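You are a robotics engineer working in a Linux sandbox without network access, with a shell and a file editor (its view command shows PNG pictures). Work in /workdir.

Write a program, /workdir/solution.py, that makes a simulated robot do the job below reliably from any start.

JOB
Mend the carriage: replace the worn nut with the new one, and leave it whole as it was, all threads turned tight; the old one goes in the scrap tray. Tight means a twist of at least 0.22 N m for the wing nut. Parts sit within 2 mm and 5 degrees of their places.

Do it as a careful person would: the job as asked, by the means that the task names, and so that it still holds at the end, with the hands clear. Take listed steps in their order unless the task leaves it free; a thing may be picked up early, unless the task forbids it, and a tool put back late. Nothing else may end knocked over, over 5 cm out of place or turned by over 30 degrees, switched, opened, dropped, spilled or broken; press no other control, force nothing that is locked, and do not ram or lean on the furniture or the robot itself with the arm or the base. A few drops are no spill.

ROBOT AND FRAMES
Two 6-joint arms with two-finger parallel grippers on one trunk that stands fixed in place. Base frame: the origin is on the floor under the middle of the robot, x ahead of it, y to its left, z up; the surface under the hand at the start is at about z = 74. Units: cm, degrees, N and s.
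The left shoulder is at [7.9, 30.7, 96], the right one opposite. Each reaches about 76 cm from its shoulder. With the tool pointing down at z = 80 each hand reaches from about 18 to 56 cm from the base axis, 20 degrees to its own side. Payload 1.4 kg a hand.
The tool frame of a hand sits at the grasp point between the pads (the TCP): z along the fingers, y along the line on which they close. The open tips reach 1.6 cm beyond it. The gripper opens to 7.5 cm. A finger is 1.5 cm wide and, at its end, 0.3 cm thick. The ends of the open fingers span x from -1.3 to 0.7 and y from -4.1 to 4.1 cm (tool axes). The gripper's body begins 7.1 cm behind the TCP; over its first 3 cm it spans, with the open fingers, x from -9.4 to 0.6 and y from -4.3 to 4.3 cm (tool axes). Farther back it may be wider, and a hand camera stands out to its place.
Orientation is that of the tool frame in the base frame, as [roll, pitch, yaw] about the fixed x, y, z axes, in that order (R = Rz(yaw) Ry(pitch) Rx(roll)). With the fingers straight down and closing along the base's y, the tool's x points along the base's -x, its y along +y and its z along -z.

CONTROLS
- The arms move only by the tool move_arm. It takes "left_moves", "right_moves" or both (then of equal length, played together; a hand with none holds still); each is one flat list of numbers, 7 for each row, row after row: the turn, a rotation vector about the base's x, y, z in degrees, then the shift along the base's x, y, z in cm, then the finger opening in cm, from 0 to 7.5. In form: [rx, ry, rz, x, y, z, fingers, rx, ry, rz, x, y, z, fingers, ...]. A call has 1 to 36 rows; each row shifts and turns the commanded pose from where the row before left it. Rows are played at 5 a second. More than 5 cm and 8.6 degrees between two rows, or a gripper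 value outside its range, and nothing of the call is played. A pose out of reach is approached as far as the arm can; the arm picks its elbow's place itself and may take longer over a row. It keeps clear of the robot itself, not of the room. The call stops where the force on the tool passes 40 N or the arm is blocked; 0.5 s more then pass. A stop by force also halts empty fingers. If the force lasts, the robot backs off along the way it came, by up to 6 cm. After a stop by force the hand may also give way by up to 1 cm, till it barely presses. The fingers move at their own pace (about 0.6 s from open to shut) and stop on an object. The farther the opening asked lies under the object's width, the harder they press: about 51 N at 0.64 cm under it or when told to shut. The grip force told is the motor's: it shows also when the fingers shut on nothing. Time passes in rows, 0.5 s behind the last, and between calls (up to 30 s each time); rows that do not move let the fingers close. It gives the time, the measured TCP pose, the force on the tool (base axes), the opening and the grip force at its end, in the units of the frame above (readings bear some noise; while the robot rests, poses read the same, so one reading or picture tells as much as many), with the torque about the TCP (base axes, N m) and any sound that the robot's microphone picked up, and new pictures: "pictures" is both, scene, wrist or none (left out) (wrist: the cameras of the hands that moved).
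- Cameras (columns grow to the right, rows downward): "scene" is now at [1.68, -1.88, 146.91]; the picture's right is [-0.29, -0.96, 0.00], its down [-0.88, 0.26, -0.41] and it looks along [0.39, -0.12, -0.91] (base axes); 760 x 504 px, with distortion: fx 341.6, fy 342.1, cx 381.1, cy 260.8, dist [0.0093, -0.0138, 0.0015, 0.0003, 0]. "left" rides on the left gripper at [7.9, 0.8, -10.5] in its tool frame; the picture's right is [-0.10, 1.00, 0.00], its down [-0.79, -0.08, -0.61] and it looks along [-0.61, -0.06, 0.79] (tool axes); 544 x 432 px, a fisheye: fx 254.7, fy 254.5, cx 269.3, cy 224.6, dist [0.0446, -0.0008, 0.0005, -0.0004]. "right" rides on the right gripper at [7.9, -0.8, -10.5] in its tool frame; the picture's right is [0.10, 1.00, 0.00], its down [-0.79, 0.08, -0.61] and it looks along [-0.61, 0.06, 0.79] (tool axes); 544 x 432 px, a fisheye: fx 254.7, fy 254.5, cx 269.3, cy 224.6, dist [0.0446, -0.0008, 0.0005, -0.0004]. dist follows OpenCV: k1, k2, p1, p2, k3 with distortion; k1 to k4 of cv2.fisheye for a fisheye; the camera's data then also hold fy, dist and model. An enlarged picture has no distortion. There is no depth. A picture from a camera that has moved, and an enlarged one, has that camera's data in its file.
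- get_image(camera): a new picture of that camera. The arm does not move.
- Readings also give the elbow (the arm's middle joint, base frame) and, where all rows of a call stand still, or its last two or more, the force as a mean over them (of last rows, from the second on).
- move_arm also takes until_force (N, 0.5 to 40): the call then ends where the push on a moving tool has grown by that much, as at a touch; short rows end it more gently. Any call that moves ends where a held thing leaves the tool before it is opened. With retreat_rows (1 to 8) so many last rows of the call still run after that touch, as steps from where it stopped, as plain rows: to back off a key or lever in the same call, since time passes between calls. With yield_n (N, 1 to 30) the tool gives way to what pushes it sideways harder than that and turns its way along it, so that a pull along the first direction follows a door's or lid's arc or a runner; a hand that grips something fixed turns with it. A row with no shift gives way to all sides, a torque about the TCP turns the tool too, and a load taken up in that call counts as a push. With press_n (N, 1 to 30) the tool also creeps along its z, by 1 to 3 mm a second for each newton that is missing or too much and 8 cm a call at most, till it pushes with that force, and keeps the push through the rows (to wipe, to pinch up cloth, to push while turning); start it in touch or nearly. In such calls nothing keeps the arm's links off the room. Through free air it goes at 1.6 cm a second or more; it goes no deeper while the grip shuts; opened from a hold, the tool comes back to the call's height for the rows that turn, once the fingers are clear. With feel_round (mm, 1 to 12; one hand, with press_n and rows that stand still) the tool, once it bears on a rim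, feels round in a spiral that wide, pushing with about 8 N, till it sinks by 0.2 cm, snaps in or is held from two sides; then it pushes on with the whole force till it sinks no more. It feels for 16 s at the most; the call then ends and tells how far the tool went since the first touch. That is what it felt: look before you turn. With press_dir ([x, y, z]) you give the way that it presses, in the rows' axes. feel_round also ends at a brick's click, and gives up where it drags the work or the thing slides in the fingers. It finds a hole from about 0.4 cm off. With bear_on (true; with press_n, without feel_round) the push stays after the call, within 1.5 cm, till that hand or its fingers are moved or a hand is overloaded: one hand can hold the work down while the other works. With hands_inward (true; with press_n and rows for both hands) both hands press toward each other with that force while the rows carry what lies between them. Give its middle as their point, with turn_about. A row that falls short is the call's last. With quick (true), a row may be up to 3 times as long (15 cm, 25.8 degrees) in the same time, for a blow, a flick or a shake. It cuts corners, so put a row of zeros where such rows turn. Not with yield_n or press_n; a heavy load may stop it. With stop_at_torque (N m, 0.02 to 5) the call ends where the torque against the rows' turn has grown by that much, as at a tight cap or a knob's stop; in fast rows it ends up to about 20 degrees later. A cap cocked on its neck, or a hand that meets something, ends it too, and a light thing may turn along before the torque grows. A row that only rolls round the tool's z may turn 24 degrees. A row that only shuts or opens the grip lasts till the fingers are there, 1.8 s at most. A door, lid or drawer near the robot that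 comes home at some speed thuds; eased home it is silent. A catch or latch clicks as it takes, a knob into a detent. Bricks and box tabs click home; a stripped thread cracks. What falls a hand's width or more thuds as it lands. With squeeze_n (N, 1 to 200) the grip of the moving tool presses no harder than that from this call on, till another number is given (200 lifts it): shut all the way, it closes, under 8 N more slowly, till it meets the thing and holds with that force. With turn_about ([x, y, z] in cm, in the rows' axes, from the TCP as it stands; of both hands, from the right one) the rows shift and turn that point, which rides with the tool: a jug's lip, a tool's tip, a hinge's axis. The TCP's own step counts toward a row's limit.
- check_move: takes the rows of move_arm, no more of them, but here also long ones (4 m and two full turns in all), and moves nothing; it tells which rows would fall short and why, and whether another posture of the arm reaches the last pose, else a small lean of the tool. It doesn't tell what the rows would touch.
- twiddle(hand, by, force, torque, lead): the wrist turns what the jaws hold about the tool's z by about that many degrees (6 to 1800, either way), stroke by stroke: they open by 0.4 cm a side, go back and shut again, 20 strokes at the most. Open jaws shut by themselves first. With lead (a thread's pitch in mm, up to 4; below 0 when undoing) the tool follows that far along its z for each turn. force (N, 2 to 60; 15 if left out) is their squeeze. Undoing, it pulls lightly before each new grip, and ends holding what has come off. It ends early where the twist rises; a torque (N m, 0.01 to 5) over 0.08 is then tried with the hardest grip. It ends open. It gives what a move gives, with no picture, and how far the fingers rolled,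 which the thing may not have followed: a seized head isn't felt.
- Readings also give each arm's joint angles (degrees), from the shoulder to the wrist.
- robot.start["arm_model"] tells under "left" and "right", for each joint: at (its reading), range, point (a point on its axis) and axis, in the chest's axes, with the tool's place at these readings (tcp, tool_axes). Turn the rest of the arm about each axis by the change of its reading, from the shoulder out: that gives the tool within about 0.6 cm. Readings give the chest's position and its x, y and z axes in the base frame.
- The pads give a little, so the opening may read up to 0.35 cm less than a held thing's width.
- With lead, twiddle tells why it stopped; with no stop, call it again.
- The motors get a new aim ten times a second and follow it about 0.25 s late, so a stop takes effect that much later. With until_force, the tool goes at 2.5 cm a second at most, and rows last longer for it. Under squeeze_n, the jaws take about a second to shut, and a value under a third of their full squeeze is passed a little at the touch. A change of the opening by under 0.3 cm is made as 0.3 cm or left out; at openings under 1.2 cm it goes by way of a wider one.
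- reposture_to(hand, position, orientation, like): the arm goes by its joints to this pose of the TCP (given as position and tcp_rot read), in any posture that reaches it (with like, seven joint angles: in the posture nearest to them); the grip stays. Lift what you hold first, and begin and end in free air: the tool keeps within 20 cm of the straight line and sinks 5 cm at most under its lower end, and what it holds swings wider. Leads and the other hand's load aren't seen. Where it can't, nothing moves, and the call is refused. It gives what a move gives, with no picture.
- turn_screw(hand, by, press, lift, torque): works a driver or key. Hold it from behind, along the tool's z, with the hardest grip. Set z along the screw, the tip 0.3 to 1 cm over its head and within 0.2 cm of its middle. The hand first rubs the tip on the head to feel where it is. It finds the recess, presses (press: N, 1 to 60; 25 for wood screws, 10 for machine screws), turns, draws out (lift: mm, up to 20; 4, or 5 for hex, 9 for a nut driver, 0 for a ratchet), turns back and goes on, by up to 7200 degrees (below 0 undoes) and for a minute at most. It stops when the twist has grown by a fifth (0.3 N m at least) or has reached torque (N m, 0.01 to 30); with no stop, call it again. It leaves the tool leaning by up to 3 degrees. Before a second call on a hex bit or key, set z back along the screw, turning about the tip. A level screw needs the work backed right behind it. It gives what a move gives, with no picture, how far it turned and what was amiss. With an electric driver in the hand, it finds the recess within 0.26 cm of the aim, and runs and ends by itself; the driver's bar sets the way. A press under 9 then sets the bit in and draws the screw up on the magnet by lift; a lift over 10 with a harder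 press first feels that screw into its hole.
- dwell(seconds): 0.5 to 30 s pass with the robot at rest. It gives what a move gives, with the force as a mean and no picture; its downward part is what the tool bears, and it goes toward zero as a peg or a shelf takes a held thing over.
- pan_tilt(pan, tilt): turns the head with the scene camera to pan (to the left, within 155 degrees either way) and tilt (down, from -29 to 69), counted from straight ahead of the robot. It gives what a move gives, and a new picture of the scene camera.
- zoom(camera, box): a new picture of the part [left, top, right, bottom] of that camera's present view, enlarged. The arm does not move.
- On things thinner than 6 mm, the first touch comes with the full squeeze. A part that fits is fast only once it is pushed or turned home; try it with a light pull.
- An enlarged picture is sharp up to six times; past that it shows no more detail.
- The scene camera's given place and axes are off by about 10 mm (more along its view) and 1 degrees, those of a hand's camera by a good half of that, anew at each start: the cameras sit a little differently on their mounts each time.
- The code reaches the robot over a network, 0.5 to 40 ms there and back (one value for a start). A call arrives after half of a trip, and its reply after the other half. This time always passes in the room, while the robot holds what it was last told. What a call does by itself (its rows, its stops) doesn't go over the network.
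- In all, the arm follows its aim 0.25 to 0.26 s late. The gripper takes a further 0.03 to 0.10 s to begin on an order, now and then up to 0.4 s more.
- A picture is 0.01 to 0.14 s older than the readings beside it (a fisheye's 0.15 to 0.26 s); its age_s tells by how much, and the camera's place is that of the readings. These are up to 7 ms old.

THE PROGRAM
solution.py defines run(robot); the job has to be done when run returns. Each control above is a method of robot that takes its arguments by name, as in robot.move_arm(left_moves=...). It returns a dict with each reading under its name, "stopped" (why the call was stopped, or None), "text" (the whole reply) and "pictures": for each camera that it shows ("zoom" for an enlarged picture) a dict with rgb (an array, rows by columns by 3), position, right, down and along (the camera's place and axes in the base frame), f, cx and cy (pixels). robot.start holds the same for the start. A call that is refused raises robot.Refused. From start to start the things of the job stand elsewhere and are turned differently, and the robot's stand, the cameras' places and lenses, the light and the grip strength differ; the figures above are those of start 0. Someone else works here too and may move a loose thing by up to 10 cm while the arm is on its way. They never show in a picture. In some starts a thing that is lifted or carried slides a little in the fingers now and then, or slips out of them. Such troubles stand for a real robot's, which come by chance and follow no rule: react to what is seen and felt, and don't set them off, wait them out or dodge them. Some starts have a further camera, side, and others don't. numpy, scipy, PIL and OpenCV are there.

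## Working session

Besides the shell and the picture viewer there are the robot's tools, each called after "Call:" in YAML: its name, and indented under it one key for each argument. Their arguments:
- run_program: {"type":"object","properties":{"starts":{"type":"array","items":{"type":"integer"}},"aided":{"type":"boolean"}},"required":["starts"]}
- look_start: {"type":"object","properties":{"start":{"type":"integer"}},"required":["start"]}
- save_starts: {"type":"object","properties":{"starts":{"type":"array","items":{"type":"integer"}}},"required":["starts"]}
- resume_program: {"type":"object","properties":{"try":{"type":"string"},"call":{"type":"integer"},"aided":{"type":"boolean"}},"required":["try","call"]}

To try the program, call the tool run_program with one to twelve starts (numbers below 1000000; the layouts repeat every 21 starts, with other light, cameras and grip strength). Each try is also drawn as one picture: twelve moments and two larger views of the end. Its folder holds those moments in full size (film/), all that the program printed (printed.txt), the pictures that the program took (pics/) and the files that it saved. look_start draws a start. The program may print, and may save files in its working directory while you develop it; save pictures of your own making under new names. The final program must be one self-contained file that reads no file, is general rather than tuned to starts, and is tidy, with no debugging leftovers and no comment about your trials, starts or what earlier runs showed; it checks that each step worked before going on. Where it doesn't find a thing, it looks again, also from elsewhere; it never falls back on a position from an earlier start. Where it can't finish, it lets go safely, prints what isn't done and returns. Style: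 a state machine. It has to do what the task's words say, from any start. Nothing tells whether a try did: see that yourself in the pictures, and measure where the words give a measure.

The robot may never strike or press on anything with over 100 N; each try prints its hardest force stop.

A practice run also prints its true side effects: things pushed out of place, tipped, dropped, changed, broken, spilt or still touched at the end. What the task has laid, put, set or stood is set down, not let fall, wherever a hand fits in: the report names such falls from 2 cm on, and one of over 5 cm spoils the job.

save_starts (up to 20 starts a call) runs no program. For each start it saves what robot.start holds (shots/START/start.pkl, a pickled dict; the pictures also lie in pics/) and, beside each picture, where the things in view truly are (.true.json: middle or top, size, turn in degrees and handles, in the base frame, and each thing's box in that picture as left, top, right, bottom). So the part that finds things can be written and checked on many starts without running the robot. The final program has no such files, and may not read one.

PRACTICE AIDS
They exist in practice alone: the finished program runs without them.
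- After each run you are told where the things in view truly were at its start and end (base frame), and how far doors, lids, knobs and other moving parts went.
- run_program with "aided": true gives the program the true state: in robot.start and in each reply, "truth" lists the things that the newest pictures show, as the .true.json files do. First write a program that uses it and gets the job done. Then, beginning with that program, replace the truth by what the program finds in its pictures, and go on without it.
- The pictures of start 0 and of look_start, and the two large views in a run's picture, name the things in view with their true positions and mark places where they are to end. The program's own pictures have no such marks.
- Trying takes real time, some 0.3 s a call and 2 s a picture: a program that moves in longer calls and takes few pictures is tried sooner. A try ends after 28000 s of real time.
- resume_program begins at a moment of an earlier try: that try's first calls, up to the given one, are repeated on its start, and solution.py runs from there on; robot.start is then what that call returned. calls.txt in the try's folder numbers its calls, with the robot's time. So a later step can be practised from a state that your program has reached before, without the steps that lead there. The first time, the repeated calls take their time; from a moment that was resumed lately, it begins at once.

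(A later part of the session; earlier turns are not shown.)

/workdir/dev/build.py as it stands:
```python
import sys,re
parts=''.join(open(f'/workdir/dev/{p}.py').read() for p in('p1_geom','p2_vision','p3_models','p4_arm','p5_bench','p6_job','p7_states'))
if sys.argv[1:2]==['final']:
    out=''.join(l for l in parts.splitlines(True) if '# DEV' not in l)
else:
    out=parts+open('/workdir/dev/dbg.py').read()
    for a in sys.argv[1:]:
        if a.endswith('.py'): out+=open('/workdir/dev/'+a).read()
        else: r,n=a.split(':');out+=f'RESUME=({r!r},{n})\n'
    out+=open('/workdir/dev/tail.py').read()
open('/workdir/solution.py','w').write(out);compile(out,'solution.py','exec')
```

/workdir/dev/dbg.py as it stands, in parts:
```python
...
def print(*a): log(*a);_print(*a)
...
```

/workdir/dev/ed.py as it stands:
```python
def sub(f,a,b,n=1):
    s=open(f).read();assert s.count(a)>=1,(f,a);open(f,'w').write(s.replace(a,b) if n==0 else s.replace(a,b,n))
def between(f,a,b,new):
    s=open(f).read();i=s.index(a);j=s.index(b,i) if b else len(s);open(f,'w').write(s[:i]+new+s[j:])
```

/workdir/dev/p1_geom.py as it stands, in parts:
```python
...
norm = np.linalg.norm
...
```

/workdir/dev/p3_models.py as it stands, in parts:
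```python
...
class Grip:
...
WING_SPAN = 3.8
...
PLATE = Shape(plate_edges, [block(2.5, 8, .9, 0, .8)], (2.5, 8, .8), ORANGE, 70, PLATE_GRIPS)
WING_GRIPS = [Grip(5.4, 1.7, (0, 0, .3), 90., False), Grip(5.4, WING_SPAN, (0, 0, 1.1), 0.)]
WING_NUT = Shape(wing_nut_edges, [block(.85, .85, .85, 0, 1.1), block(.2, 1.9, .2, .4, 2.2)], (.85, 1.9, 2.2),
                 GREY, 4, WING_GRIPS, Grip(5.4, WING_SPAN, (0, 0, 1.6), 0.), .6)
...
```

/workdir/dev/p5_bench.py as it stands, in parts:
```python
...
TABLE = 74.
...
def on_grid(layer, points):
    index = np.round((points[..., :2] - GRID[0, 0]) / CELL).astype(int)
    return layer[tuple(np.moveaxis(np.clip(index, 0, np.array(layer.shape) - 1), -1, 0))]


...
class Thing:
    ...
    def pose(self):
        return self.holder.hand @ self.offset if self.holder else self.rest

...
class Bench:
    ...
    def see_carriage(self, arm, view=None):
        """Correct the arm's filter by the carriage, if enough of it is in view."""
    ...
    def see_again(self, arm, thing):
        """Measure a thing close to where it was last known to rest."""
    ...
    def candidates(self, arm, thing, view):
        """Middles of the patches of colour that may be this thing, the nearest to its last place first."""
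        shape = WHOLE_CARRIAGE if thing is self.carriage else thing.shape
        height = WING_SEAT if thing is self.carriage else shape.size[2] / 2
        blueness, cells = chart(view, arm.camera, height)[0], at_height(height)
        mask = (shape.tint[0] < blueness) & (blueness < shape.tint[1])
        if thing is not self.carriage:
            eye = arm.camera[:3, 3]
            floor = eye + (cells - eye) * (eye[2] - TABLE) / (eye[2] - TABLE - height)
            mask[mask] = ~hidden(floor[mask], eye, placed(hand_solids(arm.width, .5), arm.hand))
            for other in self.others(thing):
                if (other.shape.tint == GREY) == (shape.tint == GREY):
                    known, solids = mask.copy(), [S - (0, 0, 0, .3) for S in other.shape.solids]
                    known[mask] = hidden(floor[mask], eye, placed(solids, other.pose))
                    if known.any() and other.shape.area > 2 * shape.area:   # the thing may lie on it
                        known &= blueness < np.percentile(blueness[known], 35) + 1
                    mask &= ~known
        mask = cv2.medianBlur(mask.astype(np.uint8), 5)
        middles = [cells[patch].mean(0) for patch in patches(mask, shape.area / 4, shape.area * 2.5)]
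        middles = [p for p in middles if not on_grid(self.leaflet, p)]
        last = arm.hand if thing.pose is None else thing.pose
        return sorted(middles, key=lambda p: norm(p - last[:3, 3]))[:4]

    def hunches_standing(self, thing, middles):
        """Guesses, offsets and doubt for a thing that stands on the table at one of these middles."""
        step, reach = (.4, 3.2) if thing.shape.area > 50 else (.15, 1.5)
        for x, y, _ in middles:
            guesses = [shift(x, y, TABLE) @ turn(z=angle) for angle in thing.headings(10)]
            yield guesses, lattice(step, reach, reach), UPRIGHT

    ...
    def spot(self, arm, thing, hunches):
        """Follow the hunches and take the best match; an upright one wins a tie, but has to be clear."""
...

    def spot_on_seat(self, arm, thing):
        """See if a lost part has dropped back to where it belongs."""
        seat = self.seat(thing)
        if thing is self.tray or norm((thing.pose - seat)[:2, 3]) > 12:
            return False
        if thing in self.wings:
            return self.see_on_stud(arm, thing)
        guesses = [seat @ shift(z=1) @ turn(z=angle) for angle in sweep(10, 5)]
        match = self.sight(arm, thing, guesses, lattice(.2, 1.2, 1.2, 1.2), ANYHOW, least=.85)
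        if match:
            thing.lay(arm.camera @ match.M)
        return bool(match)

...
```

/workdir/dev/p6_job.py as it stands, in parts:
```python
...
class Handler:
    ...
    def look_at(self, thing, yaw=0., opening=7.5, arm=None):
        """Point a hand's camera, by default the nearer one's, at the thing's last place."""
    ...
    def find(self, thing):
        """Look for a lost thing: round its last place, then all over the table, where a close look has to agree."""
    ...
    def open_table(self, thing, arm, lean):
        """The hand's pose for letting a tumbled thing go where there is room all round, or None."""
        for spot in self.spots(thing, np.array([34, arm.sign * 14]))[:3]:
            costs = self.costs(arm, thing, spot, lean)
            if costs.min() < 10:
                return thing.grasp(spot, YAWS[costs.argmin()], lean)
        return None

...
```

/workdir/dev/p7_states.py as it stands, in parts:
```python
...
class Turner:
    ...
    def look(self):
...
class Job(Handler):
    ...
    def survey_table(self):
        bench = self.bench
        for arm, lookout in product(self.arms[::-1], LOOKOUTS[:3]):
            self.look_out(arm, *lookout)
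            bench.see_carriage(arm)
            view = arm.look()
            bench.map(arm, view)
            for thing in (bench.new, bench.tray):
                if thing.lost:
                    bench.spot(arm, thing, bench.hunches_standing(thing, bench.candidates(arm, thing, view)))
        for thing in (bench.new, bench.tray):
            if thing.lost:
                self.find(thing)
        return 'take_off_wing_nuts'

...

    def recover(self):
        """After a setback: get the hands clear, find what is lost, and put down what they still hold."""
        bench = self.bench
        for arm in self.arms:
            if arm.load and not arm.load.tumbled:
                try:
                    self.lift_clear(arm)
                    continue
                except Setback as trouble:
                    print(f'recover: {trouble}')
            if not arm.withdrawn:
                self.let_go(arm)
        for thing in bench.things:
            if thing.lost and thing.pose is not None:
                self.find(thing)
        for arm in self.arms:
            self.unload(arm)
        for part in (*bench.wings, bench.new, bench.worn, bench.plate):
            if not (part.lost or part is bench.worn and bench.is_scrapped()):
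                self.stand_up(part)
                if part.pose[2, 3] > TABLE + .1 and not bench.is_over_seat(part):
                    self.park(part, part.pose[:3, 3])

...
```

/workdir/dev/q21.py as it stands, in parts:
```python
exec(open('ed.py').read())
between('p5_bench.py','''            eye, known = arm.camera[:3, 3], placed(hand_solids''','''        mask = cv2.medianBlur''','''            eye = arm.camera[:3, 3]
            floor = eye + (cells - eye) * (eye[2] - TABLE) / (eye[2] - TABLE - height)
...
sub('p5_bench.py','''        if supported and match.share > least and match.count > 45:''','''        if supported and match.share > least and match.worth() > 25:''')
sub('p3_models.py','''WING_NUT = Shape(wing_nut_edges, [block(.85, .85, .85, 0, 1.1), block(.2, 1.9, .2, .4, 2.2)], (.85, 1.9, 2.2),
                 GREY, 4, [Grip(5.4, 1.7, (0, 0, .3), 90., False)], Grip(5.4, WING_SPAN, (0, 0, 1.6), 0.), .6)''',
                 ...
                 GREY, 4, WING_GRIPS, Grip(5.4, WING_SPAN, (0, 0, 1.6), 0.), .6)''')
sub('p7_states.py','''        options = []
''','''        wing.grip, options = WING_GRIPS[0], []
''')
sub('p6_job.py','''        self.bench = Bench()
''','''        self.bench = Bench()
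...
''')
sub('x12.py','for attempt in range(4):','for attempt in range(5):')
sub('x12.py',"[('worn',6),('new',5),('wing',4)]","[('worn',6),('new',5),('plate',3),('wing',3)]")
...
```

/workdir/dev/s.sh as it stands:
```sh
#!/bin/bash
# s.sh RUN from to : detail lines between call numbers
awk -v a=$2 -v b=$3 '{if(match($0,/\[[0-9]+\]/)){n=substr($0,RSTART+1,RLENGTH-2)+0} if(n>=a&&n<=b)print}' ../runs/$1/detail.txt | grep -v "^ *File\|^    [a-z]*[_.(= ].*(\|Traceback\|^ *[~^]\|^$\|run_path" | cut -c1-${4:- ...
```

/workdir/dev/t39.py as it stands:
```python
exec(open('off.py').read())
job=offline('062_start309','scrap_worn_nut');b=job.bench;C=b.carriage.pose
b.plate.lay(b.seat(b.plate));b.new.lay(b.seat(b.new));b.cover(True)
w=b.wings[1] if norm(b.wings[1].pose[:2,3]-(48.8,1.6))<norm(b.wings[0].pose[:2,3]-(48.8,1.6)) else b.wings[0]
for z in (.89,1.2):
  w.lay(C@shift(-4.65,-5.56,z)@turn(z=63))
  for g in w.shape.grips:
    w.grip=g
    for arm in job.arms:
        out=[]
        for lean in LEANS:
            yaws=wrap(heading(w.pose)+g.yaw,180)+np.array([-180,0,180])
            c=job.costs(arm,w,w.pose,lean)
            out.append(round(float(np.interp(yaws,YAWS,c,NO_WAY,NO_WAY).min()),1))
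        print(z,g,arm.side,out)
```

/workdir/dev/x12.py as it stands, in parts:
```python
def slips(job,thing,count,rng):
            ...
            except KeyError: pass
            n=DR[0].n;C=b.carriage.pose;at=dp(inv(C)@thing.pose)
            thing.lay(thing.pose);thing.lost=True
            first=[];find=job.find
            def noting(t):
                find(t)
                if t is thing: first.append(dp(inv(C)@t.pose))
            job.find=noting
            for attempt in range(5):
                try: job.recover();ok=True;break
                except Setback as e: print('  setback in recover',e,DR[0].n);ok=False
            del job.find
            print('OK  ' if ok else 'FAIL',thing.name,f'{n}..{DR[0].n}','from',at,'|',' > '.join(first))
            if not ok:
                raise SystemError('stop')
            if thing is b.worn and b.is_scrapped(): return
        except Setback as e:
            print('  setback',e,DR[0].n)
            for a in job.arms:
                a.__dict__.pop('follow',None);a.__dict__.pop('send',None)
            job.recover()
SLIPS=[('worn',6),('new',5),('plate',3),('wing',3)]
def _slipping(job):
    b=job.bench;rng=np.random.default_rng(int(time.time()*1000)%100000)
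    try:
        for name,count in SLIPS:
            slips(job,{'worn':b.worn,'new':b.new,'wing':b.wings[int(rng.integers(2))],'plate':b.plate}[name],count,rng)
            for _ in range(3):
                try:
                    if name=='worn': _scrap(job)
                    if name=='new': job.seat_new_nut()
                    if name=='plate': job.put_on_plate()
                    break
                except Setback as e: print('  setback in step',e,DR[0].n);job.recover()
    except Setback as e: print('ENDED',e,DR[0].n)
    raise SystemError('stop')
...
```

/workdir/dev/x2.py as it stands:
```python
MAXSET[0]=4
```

```bash
cd /workdir/dev; cat > q22.py <<'E'
from ed import *
sub('p3_models.py',"WING_GRIPS = [Grip(5.4, 1.7, (0, 0, .3), 90., False), Grip(5.4, WING_SPAN, (0, 0, 1.1), 0.)]\n",
"WING_GRIPS = [Grip(5.4, 1.7, (0, 0, .3), 90., False), Grip(5.4, WING_SPAN, (0, 0, 1.1), 0.),\n              *(Grip(3., 1.7, (0, 0, .3), yaw, False) for yaw in (90., 55., 125.))]\n")
sub('p5_bench.py',"middles = [p for p in middles if not on_grid(self.leaflet, p)]","middles = [p for p in middles if on_grid(self.leaflet, p) < 8]")
sub('p5_bench.py','''    def spot_on_seat(self, arm, thing):''','''    def spot_standing(self, arm, thing, view):
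        return self.spot(arm, thing, self.hunches_standing(thing, self.candidates(arm, thing, view)))

    def spot_on_seat(self, arm, thing):''')
sub('p7_states.py',"bench.spot(arm, thing, bench.hunches_standing(thing, bench.candidates(arm, thing, view)))","bench.spot_standing(arm, thing, view)")
sub('p7_states.py','''        for thing in bench.things:
            if thing.lost and thing.pose is not None:
                self.find(thing)
''','''        for thing in bench.things:
            if thing.lost and thing.pose is not None:
                self.check_on_plate()
                self.find(thing)
''')
sub('p7_states.py','''    def recover(self):''','''    def check_on_plate(self):
        """A falling part may have pushed the plate along the table."""
        bench, plate = self.bench, self.bench.plate
        if not plate.lost and abs(plate.pose[2, 3] - TABLE) < .05:
            arm = self.look_at(plate)
            bench.see_carriage(arm)
            if not bench.see_again(arm, plate):
                bench.spot_standing(arm, plate, arm.look())

    def recover(self):''')
E
python3 q22.py; python3 t39.py | cut -c1-200 | tail -10; cat p3_models.py | sed -n 30,60p
```

```text
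1.2 Grip(opening=5.4, width=1.7, middle=(0, 0, 0.3), yaw=90.0, on_flats=False) left [100.0, 100.0, 100.0, 100.0, 100.0, 100.0, 100.0, 100.0, 100.0, 100.0, 100.0, 100.0]
1.2 Grip(opening=5.4, width=1.7, middle=(0, 0, 0.3), yaw=90.0, on_flats=False) right [100.0, 100.0, 100.0, 100.0, 100.0, 100.0, 100.0, 100.0, 100.0, 100.0, 100.0, 100.0]
1.2 Grip(opening=5.4, width=3.8, middle=(0, 0, 1.1), yaw=0.0, on_flats=True) left [100.0, 100.0, 100.0, 100.0, 100.0, 100.0, 100.0, 100.0, 100.0, 100.0, 100.0, 100.0]
1.2 Grip(opening=5.4, width=3.8, middle=(0, 0, 1.1), yaw=0.0, on_flats=True) right [100.0, 100.0, 100.0, 100.0, 100.0, 100.0, 100.0, 100.0, 100.0, 100.0, 100.0, 100.0]
1.2 Grip(opening=3.0, width=1.7, middle=(0, 0, 0.3), yaw=90.0, on_flats=False) left [100.0, 100.0, 100.0, 100.0, 100.0, 92.1, 4.9, 100.0, 100.0, 100.0, 100.0, 100.0]
1.2 Grip(opening=3.0, width=1.7, middle=(0, 0, 0.3), yaw=90.0, on_flats=False) right [100.0, 100.0, 100.0, 100.0, 100.0, 92.1, 5.5, 100.0, 100.0, 100.0, 100.0, 100.0]
1.2 Grip(opening=3.0, width=1.7, middle=(0, 0, 0.3), yaw=55.0, on_flats=False) left [100.0, 100.0, 100.0, 100.0, 100.0, 100.0, 100.0, 100.0, 100.0, 100.0, 100.0, 100.0]
1.2 Grip(opening=3.0, width=1.7, middle=(0, 0, 0.3), yaw=55.0, on_flats=False) right [100.0, 100.0, 100.0, 100.0, 100.0, 100.0, 100.0, 100.0, 100.0, 100.0, 100.0, 100.0]
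1.2 Grip(opening=3.0, width=1.7, middle=(0, 0, 0.3), yaw=125.0, on_flats=False) left [100.0, 100.0, 100.0, 100.0, 3.6, 4.1, 4.6, 100.0, 100.0, 100.0, 100.0, 100.0]
1.2 Grip(opening=3.0, width=1.7, middle=(0, 0, 0.3), yaw=125.0, on_flats=False) right [100.0, 100.0, 100.0, 100.0, 3.5, 4.0, 4.5, 100.0, 100.0, 100.0, 100.0, 100.0]
    camera = product((2, 5, 7.5, 9.5), (-1.5, 1.5), [-10.8])
    return np.array([*fingers, *body, *camera])


@dataclass
class Grip:
    opening: float
    width: float
    middle: tuple            # of the fingertips, in the thing's frame
    yaw: float = None        # None if any will do
    on_flats: bool = True


@dataclass
class Shape:
    """A kind of thing, in a frame on its underside with y along its length."""
    edges: callable          # eye -> edge samples
    solids: list             # prisms that cover it
    size: tuple              # half width, half length, height
    tint: tuple              # range of its blueness, the table's being 1
    area: float              # of its patch of colour from above
    grips: tuple = (None,)   # the usual one, then spares for a cramped place
    side_grip: Grip = None   # for when it has tumbled
    least: float = .72       # share of its edges that a match must have


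SINK = .06          # solids end this far under a top, so as not to hide its edges


def block(a, b, r, z0, z1, centre=(0, 0)):
    return prism(rounded(a + .08, b + .08, r, centre=centre), z0, z1 - SINK)
```

```bash
cd /workdir/dev; grep -n "worn nut" ../runs/062_start309/printed.txt | cut -c1-900 | head; ./s.sh 062_start309 480 800 190 | grep -v "l carriage\|r carriage" | awk '!/ 0\.[0-6][0-9] \[/' | head -70
```

```text
1:OK   worn nut 484..532 from [-4.57 -1.2   6.63] h0.3 t2.2 | [-1.57  0.01  3.8 ] h-87.0 t18.0
3:  setback in recover the worn nut lies on its side 762
4:OK   worn nut 561..856 from [-6.34  1.35  6.71] h-87.4 t3.0 | [-13.91   5.73   2.27] h157.3 t97.1 > [-24.17  21.18   2.3 ] h168.2 t97.5 > [-28.38   6.46   2.28] h129.1 t97.5 > [-25.83   3.59   2.28] h43.0 t95.7 > [-26.31   3.88   2.35] h-5.6 t94.9 > [-26.36   3.94   2.28] h-46.1 t94.1 > [-25.9    3.79   2.38] h-37.2 t97.4 > [-26.13   4.21   2.98] h-136.2 t104.0 > [-25.56   3.64   2.35] h153.5 t97.3 > [-23.55   1.52   0.  ] h62.6 t0.0
6:OK   worn nut 921..933 from [-10.22   0.74   6.27] h59.6 t1.4 | [-9.25  0.09  0.  ] h-27.3 t0.0
7:OK   worn nut 961..1041 from [-8.46 -0.17  6.32] h-20.1 t1.5 | [-17.09   2.75   3.06] h-24.4 t111.9 > [-26.89   7.56   2.37] h-115.5 t97.0 > [-19.27 -20.38   0.  ] h-173.1 t0.0
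9:recover: the worn nut slipped out of the fingers
  [493] l worn nut 65 0.98 [-1.57  0.01  3.8 ] h-87.0 t18.0  [([52.5, 7.0, 79.7], -84.0, 18)]
  [500] l worn nut 63 0.98 [-1.62  0.02  3.85] h-84.6 t18.2  [([52.5, 7.0, 79.7], -84.0, 18)]
  [504] l worn nut 65 0.98 [-1.62  0.01  3.82] h-85.5 t18.2  [([52.5, 7.0, 79.7], -84.0, 18)]
  [512] l worn nut 46 1.00 [-1.95  0.12  4.78] h-85.0 t19.1 held, slid [-0.26  0.18  0.46 -0.1  -0.12  0.08] [([52.3, 7.1, 80.5], -84.0, 19)]
  [518] l worn nut 45 1.00 [ -6.21 -16.19   1.23] h-102.6 t0.6 held, slid [ 0.1   0.12 -0.48 -0.02  0.01  0.  ] [([47.4, -9.1, 77.0], -101.0, 1)]
  [518] INSERT worn nut [ 0.01  0.55 -0.59 -0.08 -0.12  1.23] lag [-0.92  0.3  -1.26] F [-0.2, 0.2, -2.9] [([47.4, -9.1, 77.0], -101.0, 1)]
  [521] l worn nut 43 0.93 [ -6.11 -16.32   0.37] h-102.0 t0.2 held, slid [-0.27 -0.07  0.2  -0.02 -0.07  0.02] [([47.5, -9.4, 76.1], -101.0, 0)]
  [521] INSERT worn nut [-0.03 -0.22  0.06  0.03  0.01  0.37] lag [-0.87  0.25 -1.22] F [-0.4, 0.4, -2.2] [([47.5, -9.4, 76.1], -101.0, 0)]
  [526] l worn nut 44 0.98 [ -5.85 -16.55   0.23] h-101.8 t0.9 held, slid [ 0.26  0.    0.21  0.05  0.1  -0.04] [([47.6, -9.5, 76.0], -101.0, 1)]
  [532] l worn nut 64 1.00 [ -5.89 -16.58   0.04] h-101.9 t0.3  [([47.6, -9.5, 76.0], -101.0, 0)]
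OK   worn nut 484..532 from [-4.57 -1.2   6.63] h0.3 t2.2 | [-1.57  0.01  3.8 ] h-87.0 t18.0
PLAN worn nut (5.43, 'left', 24, -45, '[53.79  7.03 77.2 ] h-89.3 t0.0')
  [538] l worn nut 61 0.98 [ -5.87 -16.57   0.03] h-101.8 t0.3  [([47.6, -9.5, 76.0], -101.0, 0)]
  [542] l worn nut 64 0.98 [ -5.87 -16.59   0.03] h-101.7 t0.3  [([47.6, -9.5, 76.0], -101.0, 0)]
  [553] l worn nut 43 0.93 [ -6.05 -16.34   0.73] h-101.7 t0.4 held, slid [ 0.1  -0.3  -0.07 -0.02 -0.06  0.07] [([47.4, -9.3, 76.6], -101.0, 1)]
  [570] l worn nut 99 0.90 [-13.91   5.73   2.27] h157.3 t97.1  [([41.3, 11.8, 76.0], 62.0, 97)]
PLAN worn nut (-60.0, 'left', -12, -15, '[26.14 14.01 77.41] h-105.0 t132.0')
  [577] carriage: nothing
  [578] carriage: nothing
  [579] l worn nut 102 0.94 [-14.2    5.89   2.56] h147.7 t97.4  [([41.3, 11.8, 76.0], 62.0, 97)]
   # 592 stopped in row 17 (left hand): the held thing left the tool; the commanded pose is now the measured one
  setback in recover the left arm was stopped: stopped in row 17 (left hand): the held thing left the tool; the commanded pose is now the measured one 592
  [598] carriage: nothing
  [599] carriage: nothing
  [602] l worn nut 106 0.97 [-24.17  21.18   2.3 ] h168.2 t97.5  [([31.3, 27.6, 76.0], 81.0, 97)]
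PLAN worn nut (-48.0, 'left', 0, -15, '[26.14 14.01 77.41] h-105.0 t132.0')
  [606] l worn nut 102 0.93 [-24.29  21.01   2.2 ] h173.0 t97.3  [([31.3, 27.6, 76.0], 81.0, 97)]
  [615] l worn nut 84 0.89 [-24.29  21.09   3.12] h168.6 t97.6 held, slid [-2.35 -0.27 -1.61  0.04 -0.11 -0.03] [([31.4, 27.7, 76.9], 79.0, 97)]
  [630] carriage: nothing
  [631] carriage: nothing
  [635] l worn nut 83 0.75 [-28.38   6.46   2.28] h129.1 t97.5  [([24.9, 11.3, 76.0], -8.0, 97)]
PLAN worn nut (-30.0, 'left', 0, 75, '[26.39 13.2  77.44] h-37.5 t150.0')
  [642] l worn nut 67 1.00 [-28.32   6.22   2.27] h125.9 t97.2  [([24.9, 11.3, 76.0], -8.0, 97)]
  [652] l worn nut 62 0.93 [-28.22   6.19   3.26] h125.2 t97.6 held, slid [-0.9   0.57  0.4  -0.02 -0.22  0.11] [([25.0, 11.4, 76.9], -9.0, 98)]
  [668] l worn nut 91 0.82 [-25.83   3.59   2.28] h43.0 t95.7  [([26.0, 11.7, 76.0], -123.0, 97)]
PLAN worn nut (-30.0, 'left', 0, -45, '[26.39 13.2  77.44] h-37.5 t150.0')
  [673] l worn nut 67 0.99 [-25.95   3.56   2.38] h48.6 t97.0  [([26.0, 11.7, 76.0], -123.0, 97)]
  [683] l worn nut 64 0.96 [-26.41   3.42   3.19] h47.1 t96.5 held, slid [-0.42  1.87  0.77 -0.39 -0.04  0.16] [([25.6, 11.6, 76.8], -125.0, 97)]
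  [698] l worn nut 90 0.81 [-26.31   3.88   2.35] h-5.6 t94.9  [([25.6, 12.0, 76.0], -125.0, 97)]
PLAN worn nut (-30.0, 'left', 0, -52, '[26.39 13.2  77.44] h-37.5 t150.0')
  [703] carriage: nothing
  [704] carriage: nothing
  [705] l worn nut 67 1.00 [-26.35   3.88   2.39] h-7.1 t96.9  [([25.6, 12.0, 76.0], -125.0, 97)]
  [715] l worn nut 61 0.95 [-26.9    3.6    3.26] h-11.7 t96.7 held, slid [-4.03  1.75  0.33 -0.29 -0.58  0.17] [([25.1, 11.8, 76.9], -129.0, 97)]
  [731] l worn nut 87 0.78 [-26.36   3.94   2.28] h-46.1 t94.1  [([25.5, 11.9, 76.0], -120.0, 97)]
PLAN worn nut (-18.0, 'left', -12, -30, '[26.39 13.2  77.44] h-37.5 t150.0')
  [736] carriage: nothing
  [737] carriage: nothing
  [738] l worn nut 93 0.81 [-26.6    3.96   2.38] h-31.0 t97.1  [([25.5, 11.9, 76.0], -120.0, 97)]
  [747] l worn nut 68 0.99 [-26.48   3.93   3.29] h-30.9 t96.7 held, slid [-0.07  0.38  0.04  0.03  0.1  -0.01] [([25.5, 11.9, 76.9], -120.0, 97)]
  [762] l worn nut 86 0.96 [-25.9    3.79   2.38] h-37.2 t97.4  [([26.0, 12.0, 76.0], -127.0, 97)]
  setback in recover the worn nut lies on its side 762
PLAN worn nut (-30.0, 'left', 0, -45, '[26.39 13.2  77.44] h-37.5 t150.0')
  [767] carriage: nothing
  [768] carriage: nothing
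  [769] l worn nut 67 0.99 [-26.02   3.83   2.46] h-36.0 t97.1  [([26.0, 12.0, 76.0], -127.0, 97)]
  [779] l worn nut 64 0.94 [-26.27   3.66   3.28] h-37.3 t97.3 held, slid [-0.57 -0.22 -1.05 -0.09 -0.25  0.07] [([25.7, 11.8, 76.9], -127.0, 98)]
  [794] l worn nut 84 0.77 [-26.13   4.21   2.98] h-136.2 t104.0  [([25.5, 12.1, 76.0], -121.0, 97)]
PLAN worn nut (-18.0, 'left', -12, -30, '[26.39 13.2  77.44] h-37.5 t150.0')
  [799] carriage: nothing
  [800] carriage: nothing
```

```bash
cd /workdir/dev; cat > q23.py <<'E'
from ed import *
sub('p6_job.py','''        """The hand's pose for letting a tumbled thing go where there is room all round, or None."""
        for spot in self.spots(thing, np.array([34, arm.sign * 14]))[:3]:
''','''        """The hand's pose for letting a tumbled thing go at a fresh place with room all round, or None."""
        spots = self.spots(thing, np.array([34, arm.sign * 14]))
        for spot in [spot for spot in spots if norm((spot - thing.pose)[:2, 3]) > 6][:3]:
''')
sub('x12.py',"""                except Setback as e: print('  setback in step',e,DR[0].n);job.recover()
""","""                except Setback as e:
                    print('  setback in step',e,DR[0].n)
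                    for _ in range(4):
                        try: job.recover();break
                        except Setback as e: print('  setback in recover',e,DR[0].n)
""")
sub('x12.py',"""                a.__dict__.pop('follow',None);a.__dict__.pop('send',None)
            job.recover()
""","""                a.__dict__.pop('follow',None);a.__dict__.pop('send',None)
            for _ in range(4):
                try: job.recover();break
                except Setback as e: print('  setback in recover',e,DR[0].n)
""")
sub('x12.py',"SLIPS=[('worn',6),('new',5),('plate',3),('wing',3)]","SLIPS=[('worn',3),('new',4),('plate',3),('wing',4)]")
sub('x12.py',"for attempt in range(5):","for attempt in range(4):")
E
python3 q23.py; python3 build.py x2.py x12.py
```

```text
(no output)
```

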